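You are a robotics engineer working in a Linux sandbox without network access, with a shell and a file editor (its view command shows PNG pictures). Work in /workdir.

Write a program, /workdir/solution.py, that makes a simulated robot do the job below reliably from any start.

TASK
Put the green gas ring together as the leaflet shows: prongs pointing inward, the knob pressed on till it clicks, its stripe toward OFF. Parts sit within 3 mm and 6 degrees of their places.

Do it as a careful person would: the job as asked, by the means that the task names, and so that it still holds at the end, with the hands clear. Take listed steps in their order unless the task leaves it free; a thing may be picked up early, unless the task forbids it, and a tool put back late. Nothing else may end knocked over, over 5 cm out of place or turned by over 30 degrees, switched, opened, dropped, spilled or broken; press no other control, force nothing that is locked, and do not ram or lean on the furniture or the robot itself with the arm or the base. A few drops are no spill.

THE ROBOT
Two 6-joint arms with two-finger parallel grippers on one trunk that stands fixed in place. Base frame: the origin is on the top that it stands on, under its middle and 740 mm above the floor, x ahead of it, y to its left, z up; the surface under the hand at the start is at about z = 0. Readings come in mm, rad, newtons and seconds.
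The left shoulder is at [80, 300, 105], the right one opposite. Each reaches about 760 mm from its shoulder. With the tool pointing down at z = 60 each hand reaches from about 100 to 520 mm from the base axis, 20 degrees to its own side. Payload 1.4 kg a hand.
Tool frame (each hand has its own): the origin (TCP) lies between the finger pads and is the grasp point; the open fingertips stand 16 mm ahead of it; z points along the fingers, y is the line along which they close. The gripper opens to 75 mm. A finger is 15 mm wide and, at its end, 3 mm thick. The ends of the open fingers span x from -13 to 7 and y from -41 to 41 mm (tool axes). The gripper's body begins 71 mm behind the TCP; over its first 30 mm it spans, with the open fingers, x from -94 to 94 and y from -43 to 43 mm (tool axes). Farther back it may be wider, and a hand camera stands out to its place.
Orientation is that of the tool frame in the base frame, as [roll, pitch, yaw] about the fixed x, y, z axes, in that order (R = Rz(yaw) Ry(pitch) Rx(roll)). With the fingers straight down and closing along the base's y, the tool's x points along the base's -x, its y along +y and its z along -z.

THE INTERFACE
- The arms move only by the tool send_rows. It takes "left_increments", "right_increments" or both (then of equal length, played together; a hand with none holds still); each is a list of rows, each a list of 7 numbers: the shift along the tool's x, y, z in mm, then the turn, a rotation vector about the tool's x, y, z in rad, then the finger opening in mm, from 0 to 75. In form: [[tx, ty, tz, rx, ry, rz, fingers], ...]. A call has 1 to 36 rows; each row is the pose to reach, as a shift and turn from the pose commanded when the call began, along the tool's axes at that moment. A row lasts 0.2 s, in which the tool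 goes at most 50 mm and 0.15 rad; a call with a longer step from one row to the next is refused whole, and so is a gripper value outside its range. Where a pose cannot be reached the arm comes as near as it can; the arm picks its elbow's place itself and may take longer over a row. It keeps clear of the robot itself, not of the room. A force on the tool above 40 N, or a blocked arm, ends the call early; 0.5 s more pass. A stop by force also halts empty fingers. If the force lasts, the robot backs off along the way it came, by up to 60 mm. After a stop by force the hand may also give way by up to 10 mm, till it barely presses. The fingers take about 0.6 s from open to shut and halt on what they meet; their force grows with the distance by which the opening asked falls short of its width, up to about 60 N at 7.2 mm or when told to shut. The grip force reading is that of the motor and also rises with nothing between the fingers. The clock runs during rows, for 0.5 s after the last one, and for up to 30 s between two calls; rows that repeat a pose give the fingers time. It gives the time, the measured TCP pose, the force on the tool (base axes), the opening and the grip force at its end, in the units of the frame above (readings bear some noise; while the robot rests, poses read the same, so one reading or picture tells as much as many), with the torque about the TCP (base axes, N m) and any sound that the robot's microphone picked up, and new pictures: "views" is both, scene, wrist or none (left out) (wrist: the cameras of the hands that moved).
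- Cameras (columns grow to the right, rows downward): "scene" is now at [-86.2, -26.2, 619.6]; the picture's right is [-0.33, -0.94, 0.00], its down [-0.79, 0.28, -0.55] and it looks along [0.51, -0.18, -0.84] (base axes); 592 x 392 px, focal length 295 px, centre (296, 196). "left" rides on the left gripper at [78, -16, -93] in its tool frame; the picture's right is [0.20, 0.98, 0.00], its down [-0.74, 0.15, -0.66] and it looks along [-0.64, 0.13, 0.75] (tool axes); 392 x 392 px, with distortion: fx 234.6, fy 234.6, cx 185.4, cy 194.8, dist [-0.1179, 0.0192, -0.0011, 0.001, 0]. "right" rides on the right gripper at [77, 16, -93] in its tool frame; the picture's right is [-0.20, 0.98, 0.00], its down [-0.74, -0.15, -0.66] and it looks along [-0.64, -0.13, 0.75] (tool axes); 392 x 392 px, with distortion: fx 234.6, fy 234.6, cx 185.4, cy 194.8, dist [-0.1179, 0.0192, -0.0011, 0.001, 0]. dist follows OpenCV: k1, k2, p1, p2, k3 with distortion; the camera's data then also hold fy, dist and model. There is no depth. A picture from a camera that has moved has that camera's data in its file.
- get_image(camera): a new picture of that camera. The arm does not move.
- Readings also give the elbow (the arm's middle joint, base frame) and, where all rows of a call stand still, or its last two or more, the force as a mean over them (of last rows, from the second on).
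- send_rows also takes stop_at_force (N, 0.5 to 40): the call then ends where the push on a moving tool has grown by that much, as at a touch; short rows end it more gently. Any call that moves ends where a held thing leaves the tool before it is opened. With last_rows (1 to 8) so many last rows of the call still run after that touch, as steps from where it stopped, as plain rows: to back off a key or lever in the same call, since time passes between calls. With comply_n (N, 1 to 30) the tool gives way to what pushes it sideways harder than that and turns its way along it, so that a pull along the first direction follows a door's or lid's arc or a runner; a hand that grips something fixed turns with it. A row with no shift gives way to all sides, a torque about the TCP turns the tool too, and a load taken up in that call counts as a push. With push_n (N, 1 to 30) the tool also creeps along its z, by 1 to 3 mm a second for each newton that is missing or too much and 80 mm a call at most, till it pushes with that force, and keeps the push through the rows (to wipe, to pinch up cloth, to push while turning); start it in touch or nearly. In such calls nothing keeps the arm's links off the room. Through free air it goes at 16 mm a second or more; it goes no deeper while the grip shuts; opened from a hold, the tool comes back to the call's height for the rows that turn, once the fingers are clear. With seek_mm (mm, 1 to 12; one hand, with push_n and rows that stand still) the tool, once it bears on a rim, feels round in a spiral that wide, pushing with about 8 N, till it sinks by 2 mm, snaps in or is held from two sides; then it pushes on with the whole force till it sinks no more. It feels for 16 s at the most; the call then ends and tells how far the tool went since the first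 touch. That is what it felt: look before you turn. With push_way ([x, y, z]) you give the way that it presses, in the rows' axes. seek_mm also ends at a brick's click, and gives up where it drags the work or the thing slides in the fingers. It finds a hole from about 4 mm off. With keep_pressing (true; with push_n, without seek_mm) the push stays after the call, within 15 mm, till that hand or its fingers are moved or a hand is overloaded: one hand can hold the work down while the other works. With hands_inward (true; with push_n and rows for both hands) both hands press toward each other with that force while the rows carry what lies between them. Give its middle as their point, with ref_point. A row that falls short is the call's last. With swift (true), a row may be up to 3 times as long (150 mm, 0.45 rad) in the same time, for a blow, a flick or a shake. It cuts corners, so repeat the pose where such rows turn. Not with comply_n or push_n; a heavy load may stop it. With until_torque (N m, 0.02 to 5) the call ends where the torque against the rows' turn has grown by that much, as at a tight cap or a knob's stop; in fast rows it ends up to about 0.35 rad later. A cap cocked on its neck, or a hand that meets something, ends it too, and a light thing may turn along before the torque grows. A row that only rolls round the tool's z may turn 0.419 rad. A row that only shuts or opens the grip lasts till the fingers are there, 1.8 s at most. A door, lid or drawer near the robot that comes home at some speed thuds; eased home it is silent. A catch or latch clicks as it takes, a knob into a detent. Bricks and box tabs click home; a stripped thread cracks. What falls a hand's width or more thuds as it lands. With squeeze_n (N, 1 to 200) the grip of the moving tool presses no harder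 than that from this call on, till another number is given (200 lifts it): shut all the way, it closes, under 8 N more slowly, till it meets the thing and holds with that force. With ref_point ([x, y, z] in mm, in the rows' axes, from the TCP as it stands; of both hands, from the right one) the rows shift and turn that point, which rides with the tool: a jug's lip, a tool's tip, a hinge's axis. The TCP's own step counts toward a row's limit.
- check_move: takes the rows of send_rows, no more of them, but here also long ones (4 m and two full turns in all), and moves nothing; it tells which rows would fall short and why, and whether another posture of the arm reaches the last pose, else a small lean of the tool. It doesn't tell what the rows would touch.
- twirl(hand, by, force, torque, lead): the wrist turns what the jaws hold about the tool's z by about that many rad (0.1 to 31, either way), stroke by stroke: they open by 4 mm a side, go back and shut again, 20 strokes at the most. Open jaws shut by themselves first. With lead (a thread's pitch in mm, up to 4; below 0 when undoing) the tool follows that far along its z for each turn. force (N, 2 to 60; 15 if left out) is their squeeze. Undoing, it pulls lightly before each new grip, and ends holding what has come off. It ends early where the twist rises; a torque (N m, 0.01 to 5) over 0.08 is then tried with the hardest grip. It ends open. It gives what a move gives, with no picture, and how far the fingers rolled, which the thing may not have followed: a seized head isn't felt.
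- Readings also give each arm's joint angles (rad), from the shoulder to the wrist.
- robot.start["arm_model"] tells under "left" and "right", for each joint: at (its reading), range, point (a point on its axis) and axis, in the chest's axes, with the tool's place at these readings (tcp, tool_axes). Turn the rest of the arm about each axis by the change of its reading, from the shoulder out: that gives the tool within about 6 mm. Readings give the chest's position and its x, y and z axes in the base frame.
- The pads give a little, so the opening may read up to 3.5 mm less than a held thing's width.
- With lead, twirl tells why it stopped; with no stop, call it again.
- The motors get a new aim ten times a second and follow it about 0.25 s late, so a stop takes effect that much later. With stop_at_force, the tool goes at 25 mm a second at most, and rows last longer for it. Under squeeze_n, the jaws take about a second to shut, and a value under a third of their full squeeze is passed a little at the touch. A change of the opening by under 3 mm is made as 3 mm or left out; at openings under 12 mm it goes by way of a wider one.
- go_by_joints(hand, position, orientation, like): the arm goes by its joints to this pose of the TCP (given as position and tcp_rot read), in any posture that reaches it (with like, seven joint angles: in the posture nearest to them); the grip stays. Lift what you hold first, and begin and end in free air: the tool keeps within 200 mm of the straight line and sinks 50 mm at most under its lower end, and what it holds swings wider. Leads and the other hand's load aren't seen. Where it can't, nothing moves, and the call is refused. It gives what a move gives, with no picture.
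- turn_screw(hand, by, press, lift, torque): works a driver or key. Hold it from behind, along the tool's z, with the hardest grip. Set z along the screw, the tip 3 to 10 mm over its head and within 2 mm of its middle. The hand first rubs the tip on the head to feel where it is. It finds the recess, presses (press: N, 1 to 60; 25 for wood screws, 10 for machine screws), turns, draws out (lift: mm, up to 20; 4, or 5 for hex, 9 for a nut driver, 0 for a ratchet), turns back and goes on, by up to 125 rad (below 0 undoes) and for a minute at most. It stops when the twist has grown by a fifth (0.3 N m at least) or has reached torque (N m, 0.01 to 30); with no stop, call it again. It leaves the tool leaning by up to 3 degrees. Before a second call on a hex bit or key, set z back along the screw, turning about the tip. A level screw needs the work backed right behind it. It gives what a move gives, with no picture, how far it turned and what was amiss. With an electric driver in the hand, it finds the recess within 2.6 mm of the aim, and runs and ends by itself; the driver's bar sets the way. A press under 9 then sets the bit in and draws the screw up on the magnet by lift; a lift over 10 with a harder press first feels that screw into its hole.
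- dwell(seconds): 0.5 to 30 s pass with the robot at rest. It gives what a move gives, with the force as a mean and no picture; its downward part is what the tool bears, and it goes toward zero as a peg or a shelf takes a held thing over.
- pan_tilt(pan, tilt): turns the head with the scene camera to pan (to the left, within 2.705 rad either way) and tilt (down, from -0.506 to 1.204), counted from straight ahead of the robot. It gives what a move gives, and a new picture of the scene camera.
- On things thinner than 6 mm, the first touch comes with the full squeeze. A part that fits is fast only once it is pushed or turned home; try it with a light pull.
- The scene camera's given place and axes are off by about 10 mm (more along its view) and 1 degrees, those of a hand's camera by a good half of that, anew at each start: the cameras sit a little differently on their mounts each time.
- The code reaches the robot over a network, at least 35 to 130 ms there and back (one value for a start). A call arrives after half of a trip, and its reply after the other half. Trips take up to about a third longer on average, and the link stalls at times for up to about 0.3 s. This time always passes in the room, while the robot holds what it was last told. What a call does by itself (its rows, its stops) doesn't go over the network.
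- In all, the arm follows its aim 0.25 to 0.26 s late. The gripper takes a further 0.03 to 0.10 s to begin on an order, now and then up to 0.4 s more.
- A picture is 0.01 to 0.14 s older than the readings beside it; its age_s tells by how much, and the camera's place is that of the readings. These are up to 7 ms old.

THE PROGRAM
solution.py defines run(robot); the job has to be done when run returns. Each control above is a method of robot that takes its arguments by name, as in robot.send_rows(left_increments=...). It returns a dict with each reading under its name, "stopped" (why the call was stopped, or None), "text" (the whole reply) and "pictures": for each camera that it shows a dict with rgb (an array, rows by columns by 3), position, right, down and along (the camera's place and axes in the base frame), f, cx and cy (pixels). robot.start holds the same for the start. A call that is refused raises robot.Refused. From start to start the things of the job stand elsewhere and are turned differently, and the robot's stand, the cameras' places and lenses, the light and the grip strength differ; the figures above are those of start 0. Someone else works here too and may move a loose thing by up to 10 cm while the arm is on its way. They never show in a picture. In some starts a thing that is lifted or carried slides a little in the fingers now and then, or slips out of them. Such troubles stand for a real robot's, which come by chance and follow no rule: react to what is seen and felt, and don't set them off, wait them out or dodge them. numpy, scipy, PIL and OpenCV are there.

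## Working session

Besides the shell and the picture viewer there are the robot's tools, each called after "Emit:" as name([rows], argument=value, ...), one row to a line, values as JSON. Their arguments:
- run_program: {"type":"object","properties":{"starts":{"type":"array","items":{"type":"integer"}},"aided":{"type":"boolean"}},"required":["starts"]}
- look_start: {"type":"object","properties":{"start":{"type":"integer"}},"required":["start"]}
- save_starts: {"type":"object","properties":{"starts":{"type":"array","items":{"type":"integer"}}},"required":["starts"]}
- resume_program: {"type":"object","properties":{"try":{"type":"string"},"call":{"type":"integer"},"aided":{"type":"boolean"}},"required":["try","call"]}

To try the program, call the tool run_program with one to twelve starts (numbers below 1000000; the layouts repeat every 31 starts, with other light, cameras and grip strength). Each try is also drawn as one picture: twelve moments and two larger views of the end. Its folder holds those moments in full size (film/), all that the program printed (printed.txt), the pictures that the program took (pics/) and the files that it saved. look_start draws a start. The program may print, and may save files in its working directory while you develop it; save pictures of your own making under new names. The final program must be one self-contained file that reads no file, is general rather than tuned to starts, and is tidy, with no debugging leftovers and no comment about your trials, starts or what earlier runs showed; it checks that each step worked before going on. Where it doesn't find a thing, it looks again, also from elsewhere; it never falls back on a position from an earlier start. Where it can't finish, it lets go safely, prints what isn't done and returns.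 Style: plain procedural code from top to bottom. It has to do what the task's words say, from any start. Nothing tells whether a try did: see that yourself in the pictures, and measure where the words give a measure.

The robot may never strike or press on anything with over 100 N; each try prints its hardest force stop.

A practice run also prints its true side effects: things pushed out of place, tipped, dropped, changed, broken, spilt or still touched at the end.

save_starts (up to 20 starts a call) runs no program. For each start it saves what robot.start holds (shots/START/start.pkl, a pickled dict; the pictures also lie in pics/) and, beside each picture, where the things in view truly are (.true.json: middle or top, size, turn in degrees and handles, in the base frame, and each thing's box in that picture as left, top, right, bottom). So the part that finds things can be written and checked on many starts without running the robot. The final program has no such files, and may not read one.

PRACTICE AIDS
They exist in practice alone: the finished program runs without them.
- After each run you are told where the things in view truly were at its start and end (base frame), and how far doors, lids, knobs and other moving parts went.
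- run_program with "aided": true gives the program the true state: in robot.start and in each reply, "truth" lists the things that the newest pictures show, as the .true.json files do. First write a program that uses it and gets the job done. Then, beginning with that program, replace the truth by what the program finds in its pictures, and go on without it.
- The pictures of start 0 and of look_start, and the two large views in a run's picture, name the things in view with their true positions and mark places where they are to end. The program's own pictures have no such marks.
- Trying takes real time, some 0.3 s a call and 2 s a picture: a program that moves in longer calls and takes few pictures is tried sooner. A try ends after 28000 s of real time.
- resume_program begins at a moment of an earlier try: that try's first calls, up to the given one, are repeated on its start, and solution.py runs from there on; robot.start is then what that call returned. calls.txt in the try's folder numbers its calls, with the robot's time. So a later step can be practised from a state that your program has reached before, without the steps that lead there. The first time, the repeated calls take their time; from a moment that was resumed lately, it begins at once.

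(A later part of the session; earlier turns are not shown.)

```bash
cd /workdir; cat src/l_find.py; cat dev/h3.py; cat dev/mkh.py
```

```text
# ---------------------------------------------------------------------------
# Finding things: the head's camera suggests places, and a hand's camera confirms them
# ---------------------------------------------------------------------------

# Against the table, as logarithms: the least and most brightness, and the least and most of blue over red.
LOOKS = {"dish": (-1.3, -0.2, 0.15, 0.8), "ring": (-1.2, 0.3, -2.0, -0.45), "head": (-0.4, 0.6, -0.03, 0.12),
         "cap": (-1.5, -0.35, -0.06, 0.1), "knob": (-2.2, -0.45, -0.06, 0.12)}


def robot_balls(eye):
    """The mast's foot and both arms with their loads, but for the lower arm that carries this camera."""
    balls = [(-30, 0, 0, 45)]
    for hand in SIDE:
        (shoulder, elbow, wrist, roller), T = links(hand, joints(hand))
        base = foot(hand) * [1, 1, 0]
        balls += [(*(base + [x, y, 0]), 16) for x in (-18, 0, 18) for y in range(-84, 85, 14)]
        balls += [(*p, 34) for p in np.linspace(base + 20 * UP, shoulder, 5)]
        balls += [(*p, r) for p, r in zip(np.linspace(shoulder, elbow, 12), np.linspace(34, 54, 12))]
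        if hand != eye:
            balls += [(*p, 38) for p in [*np.linspace(elbow, wrist, 10), roller]]
            balls += [(*apply(T, ball[:3]), max(ball[3], 18)) for ball in carried_balls(hand)]
    return np.array(balls)


def beside_robot(shot, camera):
    mask, balls = np.zeros(shot["rgb"].shape[:2], np.uint8), robot_balls(shot.get("hand"))
    for X, radius in zip(apply(inv(camera), balls[:, :3]), balls[:, 3]):
        if X[2] > max(radius, 0.45 * norm(X)):
            cv2.circle(mask, tuple(project(shot, X).round().astype(int)), int(radius * shot["f"] / X[2]), 1, -1)
    return mask == 0


def close_shot(hand):
    shot = without_load(snap(hand))
    return dict(shot, camera=camera_of(shot), free=shot["free"] & beside_robot(shot, camera_of(shot)))


def survey():
    """Pictures of the whole table from the head and the hands, with the folded arms turned one way and then another."""
    shots = []
    for turn in (0.0, PARKED):
        for hand in SIDE:
            park(hand, turn)
        for pan in (-0.75, 0.0, 0.75):
            now["reading"] = now["robot"].pan_tilt(pan=pan, tilt=0.95)
            shot = dict(now["reading"]["pictures"]["scene"])
            shot["camera"] = pose(shot["position"], np.array([shot["right"], shot["down"], shot["along"]]).T)
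            shots.append(dict(shot, free=beside_robot(shot, shot["camera"])))
    return shots + [close_shot(hand) for hand in SIDE]


def look_at(point, distance=240):
    """A picture of a point from the nearest hand that can see it, each time from somewhere else; or None."""
    now["looks"] += 1
    for hand in sorted(SIDE, key=lambda h: norm(point - foot(h)) + 200 * (h in now["held"])):
        if viewpoints(hand, point, distance):
            park(other(hand))
            calibrate(hand)
            if any(travel(hand, q) for q in viewpoints(hand, point, distance, now["looks"])[:8]):
                return close_shot(hand)
    return None


def calibrate(hand):
    """Learns the camera's mount from the fingers, and the joints' offsets from unlike views of the stove."""
    if hand in now["calibrated"]:
        return
    for opening in (20, 75):
        set_fingers(hand, opening)
        sight_fingers(snap(hand))
    seen = []
    for q in viewpoints(hand, apply(where("stove"), [-20, 0, 60]), 210, now["looks"]):
        if len(seen) < 3 and all(abs(q[5] - p[5]) > 0.6 for p in seen) and travel(hand, q):
            see_base(snap(hand), "stove")
            seen.append(q)
    now["calibrated"].add(hand)


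def settled_fit(shot, shape, T, covariance):
    """The fit of a shape near T (base frame), with its pose put back flat on the table."""
    fit = locate(shot, shape, inv(shot["camera"]) @ T, covariance, tries=3)
    if fit:
        U = shot["camera"] @ fit["pose"]
        eye, middle = shot["camera"][:3, 3], U[:3, 3]
        fit["place"] = flat(*(eye + (middle - eye) * eye[2] / (eye[2] - middle[2]))[:2], yaw_of(U))
    return fit


def stove_in(shot, thorough):
    """The stove's fit in a picture from the head, or None. It is sought near what looks green, or all over the table."""
    centre, radius = np.array([300.0, 0.0]), 700
    if not thorough:
        places = grid_round(centre, radius, 6) + 30 * UP
        X = apply(inv(shot["camera"]), places)
        u, v = project(shot, X[in_picture(shot, X)]).round().astype(int).T
        red, green, blue = np.log(shot["rgb"][v, u] + 4.0).T
        greens = places[in_picture(shot, X)][(green - red > 0.3) & (green - blue > 0) & (green - blue < 0.4)]
        if (greens[:, 0] < 600).sum() < 8:
            return None
        centre, radius = np.median(greens[greens[:, 0] < 600], axis=0), 230
    found = scan(shot, loaded("stove"), centre, radius, np.arange(-75, 76, 5) * DEG, 6)
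    fits = [settled_fit(shot, loaded("stove"), T, spread(8, 8, 8, 1.5, 1.5, 3)) for _, T in found]
    return max([fit for fit in fits if fit and fit["share"] > 0.5], key=evidence, default=None)


def evidence(fit):
    return fit["share"] * min(fit["amount"], 120)


def find_stove():
    """Finds the stove and, the first time, what stands round it."""
    shots = survey()
    fits = [fit for shot in shots if (fit := stove_in(shot, False))] or [fit for shot in shots if (fit := stove_in(shot, True))]
    if not fits:
        raise Lost("stove")
    T = max(fits, key=evidence)["place"]
    trace("  stove", [int(100 * f["share"]) for f in fits])
    note("stove", T)
    suppose("stove", T, on_table(14, 2))
    if "frame" not in room:
        room["frame"] = T
        find_leaflet(shots)
        for names in (["rack"], list(LOOKS)):
            for _, name, place in best_apart([s for shot in shots for s in spot(shot, names, T[:3, 3], 560)]):
                note(name, place)
        widen_fence()
    now["lost"].discard("stove")
    if shot := look_at(apply(T, [-20, 0, 60])):
        see_base(shot, "stove")


def find_leaflet(shots):
    """Makes the leaflet behind the stove an obstacle; if it cannot be made out, all the room where it might stand."""
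    stove, found = where("stove"), []
    for shot in shots:
        for score, T in scan(shot, BASES["leaflet"], apply(stove, [190, 0, 0]), 190, yaw_of(stove) + np.arange(-18, 19, 3) * DEG, 7)[:2]:
            fit = settled_fit(shot, BASES["leaflet"], T, spread(5, 5, 6, 1, 1, 2))
            if fit and score > 0.41 and fit["share"] > 0.62:
                found.append((score * fit["share"], fit["place"]))
    if found:
        note_leaflet(max(found, key=lambda f: f[0])[1], 25)
    else:
        obstacles["leaflet"], room["back"] = leaning_box(stove @ pose([135, 0, 0]), -330, 330), 150
    widen_fence()


def note_leaflet(T, pad):
    things["leaflet"] = dict(pose=T, on=None)
    obstacles["leaflet"] = leaning_box(T @ pose([-pad, 0, 0]), -210 - pad, 210 + pad)
    room["back"] = (inv(room["frame"]) @ T)[0, 3]


def measure_leaflet():
    now["lost"].discard("leaflet")
    if "leaflet" in things and (shot := look_at(apply(where("leaflet"), [20, 0, 40]), 340)):
        suppose("loose", where("leaflet"), on_table(14, 1.5))
        fit = sight_standing(shot, "loose", BASES["leaflet"], 0.5)
        trace("  leaflet", fit and fit["share"], where("leaflet")[:2, 3], place_of("loose")[:2, 3])
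        if fit:
            note_leaflet(place_of("loose"), 8)


def widen_fence():
    """Sets the fence round all places that the kit has been seen at."""
    room["kit"] += [apply(where(name), circle(radius_of(name), 0, 8)) for name in things if name in obstacles and name != "leaflet"]
    sideways = apply(inv(room["frame"]), np.vstack(room["kit"]))[:, 1]
    fence(room["frame"], room["back"], min(sideways.min(), -300), max(sideways.max(), 300))


def unlikeness(shot, name, T):
    """How far the colours on and round a part at T (camera frame) are from those of that part on the bare table."""
    body = covered(shot, shape_of(name), T, 0).astype(np.uint8)
    size = np.sqrt(body.sum())
    inside = ~widened(1 - body, 1) & shot["free"]
    around = widened(body, int(3 + size / 6)) & ~widened(body, int(2 + size / 20)) & shot["free"]
    if inside.sum() < 0.4 * body.sum() or around.sum() < 8:
        return 1.0
    colours = np.log(shot["rgb"] + 4.0)
    table = np.median(colours[around], axis=0)
    part, near = np.median(colours[inside], axis=0) - table, colours[around] - table
    darkest, brightest, reddest, bluest = LOOKS[name]

    def beyond(value, low, high):
        return max(low - value, value - high, 0)

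    return (0.6 * np.mean((np.abs(near.mean(1)) > 0.25) | (np.ptp(near, axis=1) > 0.12))
            + 0.3 * beyond(part.mean(), darkest, brightest) + 2 * beyond(part[2] - part[0], reddest, bluest)
            + 2 * beyond(table[0] - table[2], -0.14, 0.18))


def spot(shot, names, centre, radius):
    """(rating, name, pose) for the places where a picture seems to show one of these things on the table."""
    shot, view = dict(shot), inv(shot["camera"])
    for name, site in things.items():
        if name in obstacles and name not in names and site["on"] not in names and (name not in LOOKS or site["on"]):
            shot["free"] = shot["free"] & ~covered(shot, shape_of(name), view @ where(name), 2)
    fixed = [obstacles[name] for name in ("stove", "leaflet", "wall", "mast", *SIDE)]
    found = []
    for name in names:
        shape = loaded(name) if name == "rack" else shape_of(name)
        yaws, step = {"rack": (np.arange(0, 360, 12), 8), "knob": (np.arange(0, 360, 45), 4)}.get(name, ([0], 4))
        for _, T in scan(shot, shape, centre, radius, np.multiply(yaws, DEG), step):
            fit = settled_fit(shot, shape, T, spread(step, step, 4, 1, 1, 180 / len(yaws) if len(yaws) > 1 else 0.1))
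            if fit and name == "knob" and stripe_shine(shot, fit["pose"]) < 0:
                fit = settled_fit(shot, shape, fit["place"] @ pose(R=rz(np.pi)), spread(2, 2, 4, 1, 1, 8))
            if fit and gaps(fit["place"][None, :3, 3] + 30 * UP, 0, fixed).min() > -25:
                whole = visible_edges(shot, shape, fit["pose"], cropped=False)["weight"].sum()
                rating = fit["share"] * min(1, 0.3 + fit["amount"] / whole)
                found.append((rating - (unlikeness(shot, name, fit["pose"]) if name in LOOKS else 0), name, fit["place"]))
    return sorted([sighting for sighting in found if sighting[0] > 0.25], key=lambda sighting: -sighting[0])


def best_apart(sightings):
    """The best sighting of each thing, where no better one of another thing lies."""
    best = []
    for rating, name, T in sorted(sightings, key=lambda sighting: -sighting[0]):
        if all(name != n and norm((T - U)[:3, 3]) > 0.9 * (radius_of(name) + radius_of(n)) for _, n, U in best):
            best.append((rating, name, T))
    return best


def rivals(name):
    """The things that are looked for together, so that none is taken for another."""
    held = [h["name"] for h in now["held"].values()]
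    return [name] if name == "rack" else [n for n in LOOKS if n not in held and (n == name or not on_stove(n))]


def places_to_look(name):
    """Where it was last; what new pictures suggest; what the arms hide from the head; and then all round the stove."""
    stove, last = where("stove")[:3, 3], now["last place"].get(name)
    if last is not None:
        yield from (last, last)
    shots = survey()
    sightings = [s for shot in shots for s in spot(shot, rivals(name), stove, 620)]
    yield from [T[:3, 3] for rating, n, T in best_apart(sightings) if n == name and rating > 0.4]
    eye = shots[0]["camera"][:3, 3]
    hidden_places = [eye + (foot(hand) * [1, 1, 0] + z * UP - eye) * eye[2] / (eye[2] - z) for hand in SIDE for z in (150, 350)]
    places = [p for p in hidden_places if norm(p - stove) < 560] + [T[:3, 3] for _, n, T in sightings if n == name][:4]
    places += sorted(grid_round(stove, 520, 170), key=lambda p: norm(p - (stove if last is None else last)))
    for i, place in enumerate(places):
        if gaps(place[None], 0, [obstacles["wall"]])[0] > 80 and all(norm(place - p) > 60 for p in places[:i]):
            yield place


def find(name):
    """Searches for the rack or a loose part till a hand's camera shows it clearly."""
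    for place in places_to_look(name):
        for _ in range(3):
            shot = look_at(place)
            sightings = best_apart(spot(shot, rivals(name), place, 260)) if shot else []
            trace("  spot", name, " ".join(f"{n} {r:.2f}" for r, n, _ in sightings))
            for rating, n, T in sightings:
                if rating > 0.46 and (n == name or n not in things or norm((where(n) - T)[:3, 3]) < 140):
                    note(n, T)
                    now["lost"].discard(n)
            if name not in now["lost"]:
                return widen_fence()
            place = next((T[:3, 3] for _, n, T in sightings if n == name), None)
            if place is None:
                break
    raise Setback(f"the {name} is nowhere to be seen")


from v0 import *
import sys
from scipy.ndimage import map_coordinates, gaussian_filter,maximum_filter
G=pickle.load(open('held.pkl','rb'))
OUT=np.array([(-10.8, 0), (10.8, 0), (10.8, 55), (51.1, 63.8), (51.1, 68), (-4.6, 68), (-10.8, 57.8)])
CORN=OUT.copy();CORN[0,0]=-10.2;CORN[1,0]=10.2
PAD=np.array([1,52.])
XS,ZS=np.arange(-13,13.1,.5),np.arange(-28,9.1,.5)
S,X,TH=np.meshgrid(np.arange(-4,22.1,.5),np.arange(-5,5.1,.5),np.arange(-7,7.1,.5)*DEG,indexing='ij')
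def corner_maps(shot,T,cur,fingers,rim):
    """T: camera pose of the unslid prong"""
    img=cv2.GaussianBlur(shot['rgb'].astype(np.float32),(0,0),.5)
    eye=inv(T)[:3,3][[0,2]];maps={}
    own=apply(T@pose([0,0,-cur]),prong_shape()['triangles'])
    iron=np.median(img[above_gripper()&~widened((~covered(shot,dict(triangles=fingers),np.eye(4),0)).astype(np.uint8),3)],axis=0)
    gx,gz=np.meshgrid(XS,ZS,indexing='ij')
    for k,c in enumerate(CORN):
        faces=[]
        for sgn in (-1,1):
            n=CORN[(k+sgn)%7];d=unit(n-c)*sgn
            if unit(eye-c+[0,cur])@[d[1],-d[0]]>0.08:faces.append(n)
        ys=np.array([-2.,-1,0,1,2])
        P0=apply(T,[(OUT[k][0],y,c[1]-cur) for y in ys])
        ys=ys[~hidden(P0,own)]
        if not faces or len(ys)<2:continue
        z=c[1]+gz
        if k<2:z=np.maximum(z,rim)
        Xc=apply(T,np.stack(np.broadcast_arrays((c[0]+gx)[...,None],ys,z[...,None]),-1)).reshape(-1,3)
        vis=(~hidden(Xc,fingers)&in_picture(shot,Xc)).reshape(-1,len(ys)).astype(np.float32)
        uv=project(shot,Xc);u0=project(shot,P0[2])
        ways=[project(shot,apply(T,[n[0],0,n[1]-cur]))-u0 for n in faces]
        def prof(offs):
            v=sample(img,uv[:,None]+offs).reshape(len(vis),len(ys),len(offs),3)
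            return (v*vis[:,:,None,None]).sum(1)/np.maximum(vis.sum(1),1)[:,None,None]
        ins=[prof(unit(w)*np.linspace(1.6,np.clip(norm(w)-1.2,1.7,7),5)[:,None]) for w in ways]
        var=np.mean([i.var(1).sum(1) for i in ins],axis=0)
        tone=np.log((np.mean(ins,axis=(0,2))+4)/(iron+4))
        like=gauss(np.maximum(tone.mean(1)-.3,0)/.15,(tone[:,2]-tone[:,0])/.15)
        d=unit(max(ways,key=norm));p=prof(d*np.arange(-2.25,2.3,.75)[:,None])
        steps=((p[:,2:]-p[:,:-2])**2).sum(2);step=steps[:,2]
        e=like*step/(step+K1*var+K2)*(step/(steps.max(1)+1e-6))**PW
        e=gaussian_filter(maximum_filter(e.reshape(gx.shape),(1,2)),.7).ravel()
        w=np.minimum(vis.sum(1)/3,1)
        maps[k]=(w*(np.log(FL+e)-np.log(FL+E0))).reshape(gx.shape)
    return maps
K1,K2,FL,E0,TEMP,PW=4,100,.1,.2,2.0,1
def gauss(*a):return np.exp(-.5*sum(x*x for x in a))
def nrm(p):return p/p.sum()
P0=nrm(gauss((S+.5)/1.0,X/.6,TH/(.6*DEG)))
def slidp():return nrm(gauss(X/(.7+.08*np.abs(S)),TH/(1.6*DEG))/(.7+.08*np.abs(S))*(S>1))
def run_grasp(g):
    belief.update(g['belief']);hand=g['shots'][0]['shot']['hand'];M=inv(mount(hand));P=g['pose'];post=P0;cur=0;out=[];dbg=[]
    for n,x in enumerate(g['shots'][:7]):
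        s=dict(x['shot'],free=above_gripper());T=M@P
        fingers=apply(M,fingers_shape(s['opening'])['triangles'])
        rim=-99
        if x['base']:
            stove=len(x['base'][0]['edges'])>1500 and np.ptp(x['base'][0]['triangles'][...,0])>200
            B=inv(x['base'][1])@T;rim=(70.7 if stove else 24)-B[2,3]
        maps=corner_maps(s,T,cur,fingers,rim)
        L=0
        for k,m in maps.items():
            a,b=CORN[k]-PAD
            dx=X+b*TH;dz=-S-a*TH
            L=L+map_coordinates(m,[(dx-XS[0])/.5,(dz-ZS[0])/.5],order=1,mode='nearest')
        ps=.15 if n<2 else .02
        keep=gaussian_filter(post,.6)
        if n:
            sm=np.cumsum(gaussian_filter(post,(0,2,3)),0);pri=(1-ps)*keep+ps*nrm(sm)
        else:pri=(1-ps)*post+ps*slidp()
        post=nrm(pri*np.exp(TEMP*L))
        i=np.unravel_index(gaussian_filter(post,1.5).argmax(),S.shape)
        near=post*gauss((S-S[i])/2,(X-X[i])/1.5,(TH-TH[i])/(1.5*DEG));conf=post[np.abs(S-S[i])<3].sum();near=nrm(near)
        cur,xx,th=(near*S).sum(),(near*X).sum(),(near*TH).sum()
        out.append((cur,xx-52*th,th/DEG,conf));dbg.append((cur,xx,th))
        # lateral
        U=T@pose([PAD[0]+xx,0,PAD[1]-cur],ry(th))@pose([-PAD[0],0,-PAD[1]])
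        f=locate(dict(x['shot']),prong_shape(),U,spread(.01,1.0,.01,1,.01,1.5) if n==0 else spread(.01,.4,.01,.4,.01,.6),tries=2)
        if f and f['share']>.35:P=P@inv(T)@f['pose']@inv(U)@T
    return out
if __name__=='__main__':
  for k in range(int(sys.argv[1]),len(G),2):
    g=G[k];T=inv(g['pose']);o=run_grasp(g)
    print('%2d %s %s%3d'%(k,g['run'],'arm' if T[0,0]>0 else 'bck',round(-np.arcsin(T[2,0])/DEG))+''.join(' |%5.1f%5.1f%5.1f%s'%(a,b,c,'?' if d<.9 else ' ') for a,b,c,d in o),flush=True)
from v0 import *
G=[]
for r in sorted(glob.glob('/workdir/runs/02[124]*')):
    d=pickle.load(open(r+'/log.pkl','rb'));B=d['log'][-1]['belief'];cur=None
    for i,x in enumerate(d['shots']):
        h=x.get('held')
        if not h or not h['name'].startswith('prong') or x['shot']['opening']>10:
            if 'hand' in x['shot']:cur=None
            continue
        s={k:v for k,v in x['shot'].items() if isinstance(k,str)}
        if cur is None:cur=dict(run=r.split('/')[-1].replace('start',''),first=i,pose=h['pose'],belief=B,shots=[]);G.append(cur)
        if len(cur['shots'])>=(12 if '024' not in r else 3):continue
        f=x['fits'][0] if x['fits'] else None
        base=(f['shape'],f['fit']['pose']) if f and f['fit'] else None
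        t=None
        if x['truth']:
            c=apply(x['tool']@h['pose'],[20,0,34]);t=min([t for t in x['truth'] if 'prong' in t['name']],key=lambda t:norm(c-t['centre']))
        cur['shots'].append(dict(i=i,shot=s,tool=x['tool'],base=base,truth=t))
pickle.dump(G,open('held.pkl','wb'))
for k,g in enumerate(G):
    T=inv(g['pose']);print(k,g['run'],g['first'],len(g['shots']),g['shots'][0]['shot']['hand'][0],'arm' if T[0,0]>0 else 'back',round(-np.arcsin(T[2,0])/DEG),end=' | ')
```

```bash
cd /workdir; for r in runs/02[1234]*; do echo $r $(tail -1 $r/trace.txt); done; cat dev/sum.py; cat dev/v0.py; grep -v "settle\|   fit" runs/022_start49/trace.txt | cut -c1-170 | sed -n 1,140p
```

```text
runs/021_start17 703 #85 SETBACK no way to take the prong 3
runs/021_start18 980 #120 after knob [ 1.93 0.33 0.92 0.62 -2.03 0.69]
runs/021_start26 713 #82 SETBACK no way to take the prong 3
runs/021_start3 865 #94 SETBACK no way to take the prong 2
runs/022_start32 6708 #480 SETBACK no way to carry the prong 2
runs/022_start34 14240 #892 SETBACK the prong 0 does not go into its place
runs/022_start47 5026 #513 SETBACK the prong 3 is nowhere to be seen
runs/022_start48 6801 #512 SETBACK no way to carry the prong 2
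runs/022_start49 1386 #184 placed knob 0.70 207 [ 0.27 0.04 -0.44 -0.62 -1.66 0.86] 177.33
runs/022_start57 2246 #265 SETBACK lost sight of the knob
runs/023_start32 534 #68 placed prong 3 0.70 172 [ 0.1 -0.34 -0.72 0.4 -0.54 0.92]
runs/023_start34 730 #88 placed prong 3 0.87 159 [ 0.16 -0.54 0.64 -0.93 -0.05 0.24]
runs/023_start47 352 #57 placed prong 3 0.67 101 [-0.33 -0.25 0.19 -0.18 -0.01 0.39]
runs/023_start48 236 #29 after prong 1 [-2.14 -0.16 16. -0.37 3.11 0.62]
runs/024_start32 251 #44 real 297 cpu 114
runs/024_start34 413 #76 real 423 cpu 78
runs/024_start48 422 #73 real 423 cpu 73
import sys,re,glob
for d in sorted(glob.glob(f'/workdir/runs/{sys.argv[1]}*')):
    out='';last=''
    for l in open(d+'/trace.txt'):
        w=l.split()
        if len(w)<3:continue
        vec=lambda:[float(x) for x in re.findall(r'\[(.*?)\]',l)[-1].split()]
        if w[2]=='LEG':
            k=3+(w[3]=='prong');out+=' |%s%s%s%s%s'%(w[3][:2],w[k+1][0].upper(),w[k+3],'e' if w[k+4] in('62','34.40') else '',{'stove':'','rack':'~r','None':'~t'}[w[k+5]])
        elif w[2]=='after':
            v=vec();out+=' %.0f'%v[2]+(w[1] if v[2]>3.5 or abs(v[0])+abs(v[1])>3 else '')
        elif w[2]=='SLID':
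            v=vec()
            if max(map(abs,v))>4:out+=' S%s(%.0fmm,%.0fd)'%(w[1],sum(x*x for x in v[:3])**.5,sum(x*x for x in v[3:])**.5)
        elif w[2]=='SOUND':out+=' '+re.search(r'heard: (\w+)',l)[1]+w[1]
        elif w[2]=='FIND' and '|' in out:out+=' F'+w[3][:2]+w[1]
        elif w[2] in('SETBACK','STOP') and 'it sank' not in l and 'went since' not in l:
            t=' '.join(w[3:])[:70];out+=' <%s %s>'%(w[1],t) if t!=last else '*';last=t
    print(d.split('/')[-1],w[0]+'s',out)
import pickle,time,glob
for f in sorted(glob.glob('/workdir/src/*.py')): exec(compile(open(f).read(),f,'exec'))
from data import load,save,grid,ortho
def trace(*a):pass
np.set_printoptions(precision=2, suppress=True, linewidth=200)
def draw(shot,items,sc=3,box=None):
    im=cv2.resize(shot['rgb'],None,fx=sc,fy=sc,interpolation=cv2.INTER_CUBIC)
    for it in items:
        shape,T=it[:2]
        if len(it)>3 and it[3] is not None:shot=dict(shot,free=np.unpackbits(it[3])[:shot['free'].size].reshape(shot['free'].shape)>0)
        e=visible_edges(shot,shape,T,it[2] if len(it)>2 else ())
        if not len(e['points']):continue
        uv=project(shot,apply(T,e['points']))
        for (u,v),s in zip(uv,e['sign']):
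            cv2.circle(im,(int(round((u+.5)*sc-.5)),int(round((v+.5)*sc-.5))),1 if sc>2 else 0,(255,0,0) if s else (0,255,0),-1)
    if box is not None: im=im[max(0,int(box[1]*sc)):int(box[3]*sc),max(0,int(box[0]*sc)):int(box[2]*sc)]
    return np.ascontiguousarray(im)
def ba(build,P,free,obs,reaches=(3,3,2,2,1.5,1.5),pw=0.05,verbose=True):
    """obs: dicts with shot,T,guess,prior,blockers(optional),group(optional: shared object pose given C cam pose)"""
    P={k:v+(np.random.rand()*.01 if k in free else 0) for k,v in P.items()}
    for reach in reaches:
        M=build(P);dM=[]
        for k in free:
            for e in (1e-4,-1e-4):
                M2=build({**P,k:P[k]+e})
                if M2['edges'].shape==M['edges'].shape:break
            dM.append((M2['edges'][:,:3]-M['edges'][:,:3])/e)
        dM=np.stack(dM,-1);n=len(free)
        Z=[]
        for o in obs:
            e=visible_edges(o['shot'],M,o['T'],o.get('blockers',()))
            if len(e['index'])<10:continue
            off,clear,J=match_edges(o['shot'],M,e,o['T'],reach)
            Jp=(J[:,:3,None]*dM[e['index']]).sum(1)
            Z.append([o,off,clear*e['weight'],J,Jp,np.zeros(6),e['weight'].sum()])
        dp=np.zeros(n)
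        for it in range(4):
            H=np.eye(n)*pw;g=np.zeros(n);tmp=[];sh=[]
            for z in Z:
                o,off,c,J,Jp,st,am=z
                miss=off-J@st-Jp@dp;w=c/(1+(miss/(.4*reach))**2)**2
                A=np.linalg.inv((J.T*w)@J+o['prior']);B=(J.T*w)@Jp;b=(J.T*w)@off+o['prior']@twist_to(o['T'],o['guess'])
                H+=(Jp.T*w)@Jp-B.T@A@B;g+=(Jp.T*w)@off-B.T@A@b;tmp.append((A,B,b))
                o['share']=(c*np.exp(-.5*(miss/.7)**2)).sum()/am;sh.append(o['share'])
                o['info']=(J.T*w)@J
            dp=np.linalg.solve(H,g)
            for z,(A,B,b) in zip(Z,tmp):z[5]=A@(b-B@dp)
        for z in Z:z[0]['T']=nudge(z[0]['T'],z[5])
        for k,d in zip(free,dp):P[k]+=d
        if verbose:print(reach,'share %.3f'%np.mean(sh),'max step %.2f'%abs(dp).max())
    sd=np.sqrt(np.diag(np.linalg.inv(H)))
    print(', '.join(f'{k}={P[k]:.2f}({s:.2f})' for k,s in zip(free,sd)))
    return P
def scatter(x,y,c=None,title='',W=520,H=400):
    x,y=np.asarray(x,float),np.asarray(y,float);im=np.full((H,W,3),255,np.uint8)
    c=np.zeros(len(x)) if c is None else np.asarray(c,float)
    col=cv2.applyColorMap((255*(c-c.min())/(np.ptp(c)+1e-9)).astype(np.uint8)[:,None],cv2.COLORMAP_JET)[:,0,::-1]
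    X=lambda v:int(50+(W-60)*(v-x.min())/(np.ptp(x)+1e-9));Y=lambda v:int(H-25-(H-50)*(v-y.min())/(np.ptp(y)+1e-9))
    for k in np.linspace(0,1,6):
        u,v=x.min()+k*np.ptp(x),y.min()+k*np.ptp(y)
        cv2.line(im,(X(u),25),(X(u),H-25),(225,)*3);cv2.line(im,(50,Y(v)),(W-10,Y(v)),(225,)*3)
        cv2.putText(im,'%.3g'%u,(X(u)-25,H-8),0,.4,(0,0,0));cv2.putText(im,'%.3g'%v,(2,Y(v)),0,.4,(0,0,0))
    for a,b,k in zip(x,y,col):cv2.circle(im,(X(a),Y(b)),2,tuple(map(int,k)),-1)
    cv2.putText(im,title+' c %.3g..%.3g'%(c.min(),c.max()),(50,15),0,.5,(0,0,0));return im

def state(run,k=0):
    S=pickle.load(open(f'/workdir/runs/{run}/log.pkl','rb'))['log'][k]
    for n in ('things','obstacles','belief','now','room'):globals()[n].clear();globals()[n].update(S[n])
    print(S['why'])
8 #-1 FIND stove
25 #7   stove [70]
79 #13 FOUND stove st 267,385 le 477,367 ra 323,165 ca 125,164 ri 186,592 di 317,744 he 62,626 kn 435,160
84 #14   leaflet 0.83 [476.78 366.86] [485.34 365.37]
84 #14 FIND rack
88 #15   spot rack rack 0.63
88 #15 FOUND rack [327. 150.] -8
88 #15 FIND dish
97 #16   spot dish dish 0.57
97 #16 FOUND dish [338. 737.] 0
97 #16 FIND ring
106 #17   spot ring head 0.56 ring 0.52
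106 #17 FOUND ring [199. 574.] 0
106 #17 FIND cap
118 #18   spot cap cap 0.65
118 #18 FOUND cap [128. 167.] 0
118 #18 FIND knob
124 #19   spot knob knob 0.65
124 #19 FOUND knob [436. 143.] -169
134 #20 LEG dish left 6.93 8 3 stove [0. 0.]
151 #23 grip dish [ 0.88 -1.1   0.3   1.03  0.6   0.29]
155 #24    held dish 0.41 0.41
160 #25    held dish 0.48 0.53
160 #25 SLID dish [-0.27 -0.33 -0.52  0.63 -0.44 -0.34]
160 #25 align dish [-0.75 -1.01 54.95 -0.65 -0.47 -1.64]
164 #26    held dish 0.49 0.45
164 #26 align dish [-1.46 -3.15 32.33 -0.54  0.28 -0.12]
181 #27    held dish 0.44 0.44
181 #27 align dish [ 0.34  0.16 21.39 -0.18 -0.15  0.15]
200 #27 press left joints allow a turn about the tool's z of: [3.142, -1.047] | the left tool went since the first touch: [0.1, 0.4, -1.1]
201 #27 clicked False
201 #28    held dish 0.34 0.36
201 #28 after dish [ 1.16 -1.14  0.52 -1.64 -0.95 -0.94]
205 #29 placed dish 0.43 336 [ 0.11 -0.1   0.69 -0.48  1.04 -0.  ] 
213 #30 LEG head left 6.24 8 54 stove [0. 0.]
238 #33 grip head [ 1.74  0.61 -1.92 -0.47  0.25 -0.14]
242 #34    held head 0.50 0.50
247 #35    held head 0.63 0.63
247 #35 align head [-0.45 -3.14 53.12 -1.15  0.27  0.63]
251 #36    held head 0.65 0.65
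251 #36 align head [ 0.09 -1.12 28.38 -0.28  0.19 -0.1 ]
256 #37    held head 0.61 0.62
256 #37 align head [ 0.25 -0.43 16.49  0.03  0.21 -0.15]
274 #37 press left joints allow a turn about the tool's z of: [2.967, -1.396] | the left tool went since the first touch: [0.1, 0.2, 0.2]
275 #37 clicked False
275 #38    held head 0.70 0.70
275 #38 after head [ 0.24  0.85  1.06  1.31 -0.04 -0.12]
280 #39 placed head 0.74 291 [ 0.3  -0.    0.41  0.27 -0.13 -0.  ] 
286 #40 LEG ring left 6.37 8 54 stove [0. 0.]
298 #42 grip ring [-0.   -0.69  0.45  0.45  0.04  0.06]
303 #43    held ring 0.75 0.75
307 #44    held ring 0.62 0.65
307 #44 SLID ring [-0.93 -0.    0.73  0.1   1.51 -0.01]
307 #44 align ring [ 1.47 -2.36 46.22 -0.6   2.05 -0.29]
312 #45    held ring 0.49 0.51
312 #45 align ring [-0.23  0.85 20.34  0.18  0.   -0.08]
324 #46    held ring 0.55 0.55
324 #46 align ring [ 0.08  0.59 10.26 -0.11 -0.12  0.08]
343 #46 press left joints allow a turn about the tool's z of: [2.967, -1.396] | the left tool went since the first touch: [0.2, 0.3, -0.3]
344 #46 clicked False
344 #47    held ring 0.64 0.67
344 #47 SLID ring [-0.31 -0.19  0.24 -0.04  1.37  0.  ]
344 #47 after ring [ 0.13 -0.38  0.94 -0.66  0.18  0.25]
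348 #48 placed ring 0.70 166 [ 0.17 -0.05  0.21 -0.26 -0.31 -0.  ] 
356 #49 LEG cap left 6.70 8 57 stove [0. 0.]
368 #51 grip cap [-0.44  1.13 -0.59 -0.07  0.37 -0.08]
371 #52    held cap 0.63 0.63
376 #53    held cap 0.62 0.63
376 #53 align cap [-2.15  1.03 43.69 -0.32 -0.05 -0.66]
381 #54    held cap 0.56 0.57
381 #54 align cap [-0.13  1.15 21.74  0.29 -0.03  0.33]
389 #55    held cap 0.51 0.51
389 #55 align cap [ 0.55  0.54 11.13  0.47 -0.06 -0.28]
393 #56    held cap 0.52 0.52
393 #56 align cap [-0.23  0.2  10.89 -0.14 -0.07  0.14]
412 #56 press left joints allow a turn about the tool's z of: [2.967, -1.396] | the left tool went since the first touch: [0.6, 0.0, 0.1]
413 #56 clicked False
413 #57    held cap 0.57 0.57
413 #57 after cap [ 0.22 -0.37 -0.05 -0.33 -0.81 -0.12]
417 #58 placed cap 0.47 266 [ 0.12 -0.26 -0.24  0.21 -0.26  0.  ] 
424 #59 LEG prong 3 left 7.11 8 6 stove [-62.  62.]
440 #61 grip prong 3 [-0.62  0.15  0.15  0.65  0.6  -0.13]
445 #62    held prong 3 0.69 0.71
451 #63    held prong 3 0.37 0.46
451 #63 align prong 3 [ 0.12  2.47 53.56  7.59 -0.95  0.04]
455 #64    held prong 3 0.45 0.53
455 #64 align prong 3 [-0.46  0.32 29.27 -0.15  0.14  0.01]
460 #65    held prong 3 0.55 0.58
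460 #65 align prong 3 [ 0.13 -0.88 18.58 -0.05 -0.04  0.09]
476 #66    held prong 3 0.58 0.58
476 #66 align prong 3 [-0.48 -0.41 18.35 -0.08  0.08  0.2 ]
495 #66 press left joints allow a turn about the tool's z of: [0.524, -3.84] | the left tool went since the first touch: [0.0, 0.7, 0.0]
496 #66 clicked False
496 #67    held prong 3 0.62 0.62
496 #67 after prong 3 [-0.61  0.07 -1.76  0.24 -0.38  0.63]
501 #68 placed prong 3 0.33 115 [ 0.09  0.1  -0.04 -0.06 -0.04  0.76] 
510 #69 LEG prong 3 left 6.93 0 6 stove [ 62. -62.]
527 #72 grip prong 3 [ 0.07 -1.03  0.08  0.44  0.06 -0.19]
531 #73    held prong 3 0.63 0.68
540 #74    held prong 3 0.65 0.69
540 #74 align prong 3 [ 3.62  3.43 53.12 -3.1   3.95  0.55]
544 #75    held prong 3 0.62 0.65
544 #75 align prong 3 [-1.13  0.42 29.36  0.15  0.29 -0.09]
553 #76    held prong 3 0.56 0.60
553 #76 align prong 3 [-0.51 -0.05 17.77  0.08  0.11 -0.14]
572 #76 press left joints allow a turn about the tool's z of: [1.222, -2.967] | the left tool went since the first touch: [0.3, 0.2, 0.0]
573 #76 clicked False
573 #77    held prong 3 0.46 0.49
573 #77 after prong 3 [-0.4  -1.29 -1.58 -0.33  0.06  0.29]
577 #78 placed prong 3 0.48 162 [ 0.08 -0.22 -0.02 -0.19  0.14 -0.46] 
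582 #79 LEG prong 2 left 7.12 8 6 stove [-62.  62.]
591 #81 grip prong 2 [-0.39 -0.5   0.35  0.52  0.5  -0.09]
595 #82    held prong 2 0.70 0.69
601 #83    held prong 2 0.40 0.44
601 #83 align prong 2 [-1.76 -6.18 49.85  6.09 -0.51 -0.01]
605 #84    held prong 2 0.44 0.49
605 #84 align prong 2 [-0.15  0.3  30.5   0.02 -0.04 -0.05]
614 #85    held prong 2 0.54 0.58
614 #85 align prong 2 [ 0.03 -0.15 18.42 -0.08 -0.12  0.25]
633 #85 press left joints allow a turn about the tool's z of: [0.524, -3.84] | the left tool went since the first touch: [0.0, 0.6, 0.0]
634 #85 clicked False
634 #86    held prong 2 0.52 0.51
634 #86 after prong 2 [-0.32  0.09 -1.15  0.1  -0.25  0.73]
638 #87 placed prong 2 0.29 105 [-0.31 -0.58 -0.38  0.59 -1.1  -3.83] 
648 #88 LEG prong 2 left 6.89 8 6 stove [62. 62.]
661 #90 grip prong 2 [-0.21 -1.51  0.85  0.6   0.38 -0.35]
666 #91    held prong 2 0.64 0.69
670 #92    held prong 2 0.67 0.72
670 #92 align prong 2 [ 3.49 -5.18 54.68 -0.36 -0.03  1.13]
675 #93    held prong 2 0.69 0.70
675 #93 align prong 2 [ 1.76  0.81 29.71  0.03 -0.19 -0.1 ]
679 #94    held prong 2 0.70 0.71
679 #94 align prong 2 [-0.03  0.7  17.89 -0.03  0.1  -0.18]
698 #94 press left joints allow a turn about the tool's z of: [2.443, -1.745] | the left tool went since the first touch: [0.1, 0.1, 0.0]
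699 #94 clicked False
699 #95    held prong 2 0.60 0.60
699 #95 after prong 2 [-0.36 -0.44  0.32 -0.95  0.75  0.49]
704 #96 placed prong 2 0.57 166 [-0.49 -0.31 -0.11 -0.17  0.23  0.29] 
710 #97 LEG prong 1 left 7.13 8 6 stove [-62.  62.]
718 #99 grip prong 1 [ 0.54  0.33  0.65  0.33  0.87 -0.17]
```

```bash
cd /workdir/dev; export OMP_NUM_THREADS=1 OPENBLAS_NUM_THREADS=1; time (python3 h3.py 0 > o0.txt & python3 h3.py 1 > o1.txt; wait); sort -n o0.txt o1.txt
```

```text
 0 021_17 bck 23 | -0.9 -0.1  0.0  | -0.8 -0.2  0.1  | -0.9 -0.2 -0.0  | -0.8 -0.3 -0.1  | -0.9 -0.4 -0.0  | -0.7 -0.1 -0.0 
 1 021_17 bck 34 | -0.5  0.1 -0.0  | -0.5 -0.1  0.1  | -0.6 -0.1  0.1  | -0.6 -0.1  0.1  | -0.8 -1.1  0.5 
 2 021_18 bck  9 | -1.0  0.1  0.2  | -1.0  0.0  0.3  | -1.0 -0.0  0.4  | -1.0 -0.2  0.5  | -1.5 -1.0  0.9 
 3 021_18 bck  9 | -0.6  0.0  0.2  | -0.6  0.0  0.3  | -0.5  0.0  0.4  | -0.5 -0.0  0.4  | -0.9 -0.7  0.7 
 4 021_26 bck 17 | -0.7 -0.2  0.2  | -0.7 -0.4  0.3  | -0.8 -0.5  0.4  | -0.8 -0.5  0.4  | -1.0 -0.9  0.5 
 5 021_26 bck 16 | -0.4 -0.1  0.1  | -0.5 -0.2  0.2  | -0.5 -0.2  0.2  | -0.4 -0.2  0.2  | -0.5 -0.1  0.3 
 6 021_3 bck 24 | -0.4  0.1 -0.0  | -0.2 -0.2  0.2  | -0.3  0.1  0.0  | -0.3  0.2 -0.0  | -0.2  0.3  0.0  | -0.4  0.2  0.1 
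 7 022_32 bck -9 | -1.2  0.3  0.2  | -1.2  0.2  0.3  | -1.3  0.2  0.3  | -1.4  0.1  0.4  | -1.8 -0.5  0.6 
 8 022_32 arm 29 | -0.9 -0.7  0.6  | -0.8 -1.1  0.6  | -0.7 -1.2  0.6  | -0.6 -1.4  0.6  | -0.6 -1.4  0.6  | -0.6 -1.4  0.6  | -0.4 -1.8  0.6 
 9 022_32 bck -9 | -1.0  0.1  0.3  | -1.2  0.1  0.2  | -1.4 -0.0  0.1  | -1.9 -0.3  0.0  | -2.1 -0.3 -0.1  | -2.7 -0.6 -0.3  | -3.0 -0.4 -0.4 
10 022_32 bck -9 | -1.2  0.3 -0.0? |  6.4  0.6 -0.2? |  6.6  0.6 -0.1? |  5.6 -0.1 -0.0  |  5.4 -0.3  0.0  |  5.2 -0.4  0.1  |  5.1 -0.5  0.1 
11 022_34 bck 17 | -1.0 -0.0 -0.0  |  4.3 -0.0  0.3? |  4.5  0.1  0.3  |  4.0 -0.9  0.5  |  3.5 -1.4  0.6 
12 022_34 arm 16 | 14.1 -0.7  0.4  | 14.2 -0.6  0.2  | 14.0 -0.3  0.2  | 14.0 -0.2  0.2  | 14.0 -0.1  0.2  | 14.0 -0.2  0.1  | 14.0 -0.1  0.1 
13 022_47 bck  8 | -1.6  0.5  0.0  | -1.9  0.6  0.0  | -1.8  0.6  0.1  | -1.8  0.5  0.1  | -2.2 -0.2  0.4 
14 022_47 arm  8 |  6.1 -1.1  0.6  |  9.1 -2.4  2.0  |  8.5 -1.6  1.8  |  8.4 -0.9  1.4  |  8.4 -0.4  1.1  |  8.4 -0.4  1.0  |  8.4 -0.3  1.0 
15 022_48 bck 23 | -1.1 -0.1  0.1  | -1.0 -0.1  0.2  | -1.1 -0.2  0.2  | -1.0 -0.4  0.4  | -0.9 -0.5  0.4  | -1.1 -0.8  0.5 
16 022_48 arm 16 | -0.6  0.4  0.3  | -1.1  0.5  0.1  | -1.3  0.8  0.0  | -1.4  0.9  0.0  | -1.7  1.3  0.1 
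17 022_48 arm-19 | -1.4  0.1 -0.3  | -1.5 -0.1 -0.3  | -1.5 -0.4 -0.1  | -1.5 -0.4 -0.1  | -1.5 -0.5 -0.0  | -1.5 -0.5  0.0 
18 022_48 arm  8 | -0.8 -0.1  0.1  | -1.0 -0.0  0.2  | -1.2  0.2  0.1  | -1.3  0.3  0.1  | -1.5  0.6  0.0 
19 022_48 bck 46 | 18.5 -0.2  0.4? | 18.7  0.1  0.6  | 18.9 -7.5  5.0  | 18.9 -7.3  5.1  | 19.0 -5.2  4.5  | 19.1 -4.0  4.3  | 19.1 -3.8  4.3 
20 022_49 bck  9 | -2.0  0.7 -0.1  | -2.1  0.6  0.0  | -2.2  0.5  0.1  | -2.2  0.4  0.2  | -2.3  0.3  0.2  | -2.8 -0.5  0.3 
21 022_49 arm  0 | -0.9 -0.2  0.2  | -0.9 -0.3  0.3  | -1.0 -0.2  0.3  | -1.0 -0.2  0.4  | -1.4  0.6 -0.1 
22 022_49 bck  9 | -1.5  0.3  0.0  | -1.6  0.3  0.1  | -1.6  0.2  0.1  | -1.8  0.1  0.1  | -2.1 -0.7  0.4 
23 022_49 arm  8 | -0.4 -0.3  0.3  | -0.5 -0.4  0.5  | -0.6 -0.4  0.6  | -0.7 -0.2  0.6  | -1.0  0.6  0.2 
24 022_49 bck  9 | -1.3  0.4 -0.0  | -1.4  0.5 -0.0  | -1.4  0.4 -0.0  | -1.4  0.4 -0.0  | -1.9 -0.5  0.3 
25 022_49 bck  8 | -1.1  0.2  0.1  | -1.1 -0.4  0.4  | -1.3 -0.2  0.2  | -1.3 -0.1  0.2  | -1.7 -0.8  0.3 
26 022_57 bck 16 | -0.7  0.0  0.0  | -0.7  0.0  0.1  | -0.6 -0.0  0.2  | -0.5  0.1  0.2  | -0.6 -0.1  0.4 
27 022_57 arm 16 | -0.6  0.1  0.2  | -0.7  0.3  0.1  | -0.8  0.5  0.1  | -0.9  0.6  0.1  | -1.0  0.7  0.1  | -1.0  0.6  0.1 
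28 022_57 bck 16 | -0.4 -0.3  0.2  | -0.5 -0.5  0.2  | -0.5 -0.5  0.2  | -0.7 -0.6  0.3  | -0.8 -0.7  0.4  | -0.9 -0.8  0.4 
29 022_57 arm  8 | -1.4  0.2 -0.1  | -1.7  0.4 -0.1  | -2.0  0.6 -0.1  | -2.1  0.7 -0.1  | -2.2  0.7 -0.0 
30 022_57 bck 15 | -0.1 -0.0 -0.0  | -0.1 -0.1  0.1  | -0.1 -0.2  0.1  | -0.1 -0.2  0.1  | -0.3 -0.7  0.2 
31 022_57 bck 23 | -1.1  0.1 -0.0  | -1.2  0.0  0.0  | -1.1  0.0  0.1  | -1.1 -0.1  0.1  | -1.5 -0.8  0.4 
32 024_32 bck 24 | -0.9  0.1  0.0  | -1.0 -0.0  0.0  | -1.1 -0.1  0.0 
33 024_34 bck 24 | -0.9  0.0  0.1  | -1.3  0.4  0.1  | -1.4  0.4  0.1 
34 024_34 bck 24 |  0.4 -0.1 -0.1? |  1.1 -0.2 -0.3? | 15.4  2.8 -2.0?
35 024_34 bck 23 | -0.9 -0.0 -0.0  | -0.9 -0.1 -0.2  | -0.9 -0.0 -0.1 
36 024_34 bck 24 | -0.7  0.0  0.1  | -0.7  0.1  0.3  | -0.6  0.1  0.3 
37 024_48 bck 29 | -0.6 -0.0  0.0  | -0.5  0.0  0.1  | -0.3  0.1  0.1 
38 024_48 arm-27 | -0.8 -0.0 -0.1  |  1.0  0.1  0.1? |  2.7 -0.3  0.5 
39 024_48 arm-27 | -0.3  0.0 -0.0  | -0.3  0.1 -0.1  | -0.3  0.1 -0.1 
real	0m20.231s
user	0m37.336s
sys	0m2.501s
```

```bash
cd /workdir; for r in runs/01[5-9]* runs/020* runs/021_start18 runs/022_start49; do n=$(grep -c "after knob" $r/trace.txt 2>/dev/null); if [ "$n" != "0" ] && [ -n "$n" ]; then echo == $r; grep -E "LEG knob|after knob|placed knob|SOUND|grip knob|SETBACK.*knob" $r/trace.txt | cut -c1-130; fi; done | head -120; grep -v "settle" runs/022_start57/trace.txt | awk '$1>1000' | cut -c1-150 | head -50
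```

```text
== runs/017_start19
846 #95 LEG knob left 7.45 0 10.60 goal
871 #99 grip knob [ 0.22 -0.21  2.45  0.21  0.21  0.93]
891 #103 SOUND send_rows left joints allow a turn about the tool's z of: [1.571, -2.793] | the left tool went since the first touc
896 #104 after knob [ 1.17  0.34 -1.57  0.85 -0.35  0.96]
== runs/018_start0
836 #90 LEG knob right 6.42 8 10.60 goal
862 #93 grip knob [0.72 0.87 1.37 0.38 0.72 2.07]
883 #97 SOUND send_rows right joints allow a turn about the tool's z of: [1.222, -3.142] | the right tool went since the first tou
894 #98 after knob [ 1.34 -0.65 -0.21 -0.62 -1.43 -0.04]
== runs/018_start13
878 #100 LEG knob right 6.92 16 10.60 goal
895 #103 grip knob [ 0.21  0.53 -0.5   0.53  0.26  0.94]
949 #109 after knob [ 0.89  0.12  2.25  0.83 -0.8   1.09]
== runs/021_start18
814 #100 LEG knob left 7.49 8 10.60 goal
835 #103 grip knob [ 0.24  0.63  0.07 -0.21  0.59  0.43]
882 #108 after knob [-0.87  0.    7.79  0.92  0.24  0.17]
906 #111 after knob [-0.7   0.04  7.81  0.76 -0.09  0.97]
927 #113 after knob [-1.57 -0.5   7.67  0.67 -0.27  1.1 ]
952 #116 after knob [-0.51 -0.1   7.63  0.94  0.21  1.17]
953 #116 SETBACK the knob does not go into its place
980 #120 after knob [ 1.93  0.33  0.92  0.62 -2.03  0.69]
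== runs/022_start49
836 #115 LEG knob left 10.28 8 34.40 stove [-112.    0.]
862 #119 grip knob [ 0.45 -0.41  0.46  1.21  0.18  3.44]
913 #125 after knob [-0.39  0.25  4.9   0.67 -0.89 -0.81]
938 #128 after knob [-0.91  0.05  4.77  1.74 -0.58  0.09]
978 #133 after knob [-0.31  0.42  5.04  2.04  0.52 -0.28]
1029 #139 after knob [-1.19 -1.53  4.73  0.36  0.44 -0.06]
1031 #139 SETBACK the knob does not go into its place
1068 #143 after knob [-1.08 -0.72  4.65  1.32 -0.16  0.33]
1103 #148 after knob [-0.45 -0.08  4.78  0.75 -0.98 -0.87]
1129 #151 after knob [-0.33 -0.84  4.68  0.26 -1.02 -0.14]
1154 #154 after knob [-0.92 -0.98  4.68  0.23 -0.74 -0.27]
1156 #154 SETBACK the knob does not go into its place
1188 #158 after knob [-0.86 -0.47  4.56  1.67 -0.29  0.2 ]
1214 #161 after knob [-0.87 -0.6   4.74  1.53 -0.35  0.12]
1248 #164 after knob [-0.73 -0.45  4.54  0.26 -0.84 -0.81]
1286 #167 after knob [-0.63 -0.85  4.6   0.36 -0.73 -0.49]
1287 #167 SETBACK the knob does not go into its place
1315 #171 after knob [-0.92  1.45 -2.26  0.35  0.52 -0.12]
1324 #172 LEG knob left 10.52 8 34.40 stove [-112.    0.]
1346 #176 grip knob [ 1.28 -0.5  -0.11  1.33 -0.04  4.89]
1368 #180 SOUND send_rows left joints allow a turn about the tool's z of: [0.175, -1.571] | the left tool went since the first tou
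1373 #181 after knob [ 0.12  1.1   0.46 -0.14 -0.2   0.03]
1377 #182 placed knob 0.66 270 [ 0.28  0.07  0.95  2.6  -2.4   1.5 ] 135.39
1380 #183 placed knob 0.73 187 [-0.42  1.   -0.96  0.25 -0.37  2.28] 98.37
1386 #184 placed knob 0.70 207 [ 0.27  0.04 -0.44 -0.62 -1.66  0.86] 177.33
1013 #130    fit 866 0.68 0.68 237 [-0.66  1.82  1.28  0.02  0.11  0.18]
1029 #131    fit 866 0.68 0.67 240 [-0.37 -0.07  1.58 -0.01  0.13  0.19]
1033 #132    fit 866 0.59 0.58 219 [ 0.49 -0.49  1.63  0.04  0.13 -0.1 ]
1033 #132 SETBACK lost sight of the knob
1036 #132 FIND knob
1038 #133   spot knob knob 0.72
1038 #133 FOUND knob [ 701. -272.] 154
1053 #134    fit 866 0.67 0.67 254 [ 0.16 -1.23 -0.16  0.06 -0.1  -0.57]
1053 #134 LEG knob right 13.32 49 10.60 None [ 460. -435.]
1069 #135    fit 866 0.67 0.66 237 [1.15 0.61 1.55 0.02 0.15 0.32]
1073 #136    fit 866 0.68 0.67 240 [0.1  0.23 1.23 0.01 0.08 0.07]
1078 #137    fit 866 0.59 0.59 220 [-0.01  0.42  1.43  0.05  0.12  0.13]
1078 #137 SETBACK lost sight of the knob
1080 #137 FIND knob
1085 #138   spot knob knob 0.75
1085 #138 FOUND knob [ 701. -272.] 144
1098 #139    fit 866 0.57 0.56 257 [ 2.12 -1.85 -0.    0.05 -0.01 11.91]
1098 #139 LEG knob right 14.59 44 34.40 None [ 460. -435.]
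1110 #140    fit 866 0.64 0.64 267 [-0.87 -0.19  0.72  0.09  0.09 -0.72]
1113 #141    fit 866 0.64 0.63 260 [ 0.67  0.57  0.87 -0.    0.02  0.38]
1113 #141 SETBACK lost sight of the knob
1115 #141 FIND knob
1118 #142   spot knob knob 0.42
1121 #143   spot knob knob 0.57
1121 #143 FOUND knob [ 699. -272.] 155
1134 #144    fit 866 0.63 0.63 254 [-0.01 -2.46 -0.18  0.03 -0.04  0.11]
1134 #144 LEG knob right 12.97 44 34.40 None [ 399. -345.]
1142 #145    fit 866 0.65 0.65 246 [-0.33  1.81  0.74  0.    0.06 -0.43]
1146 #146    fit 866 0.65 0.65 246 [ 0.07 -0.3   0.72  0.01  0.06 -0.03]
1149 #147    fit 866 0.63 0.63 232 [ 0.63 -0.51  0.63 -0.01 -0.01 -0.08]
1149 #147 SETBACK lost sight of the knob
1151 #147 FIND knob
1155 #148   spot knob knob 0.62
1155 #148 FOUND knob [ 701. -272.] 123
1168 #149    fit 866 0.56 0.53 257 [ 2.52 -0.55 -0.23  0.07 -0.05 32.72]
1168 #149 LEG knob right 12.69 44 34.40 None [ 460. -435.]
1186 #150    fit 866 0.53 0.51 200 [-4.97 -4.99  1.09 -0.06  0.12 -4.54]
1186 #150 SETBACK lost sight of the knob
1188 #150 FIND knob
1190 #151   spot knob knob 0.65
1190 #151 FOUND knob [ 688. -276.] 158
1203 #152    fit 866 0.69 0.66 235 [-11.25 -13.38  -0.08  -0.09   0.01  -2.2 ]
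1213 #153    fit 866 0.69 0.69 249 [-0.39 -0.87 -0.15  0.05 -0.05 -1.32]
1213 #153 LEG knob right 15.23 49 10.60 None [ 460. -433.]
1230 #154    fit 866 0.67 0.67 243 [-0.6   1.69  0.62  0.    0.04  0.28]
1246 #155    fit 866 0.69 0.68 239 [0.04 0.16 0.87 0.03 0.05 0.1 ]
1250 #156    fit 866 0.59 0.59 221 [0.34 0.43 1.01 0.06 0.12 0.03]
1250 #156 SETBACK lost sight of the knob
1252 #156 FIND knob
1255 #157   spot knob knob 0.40
```

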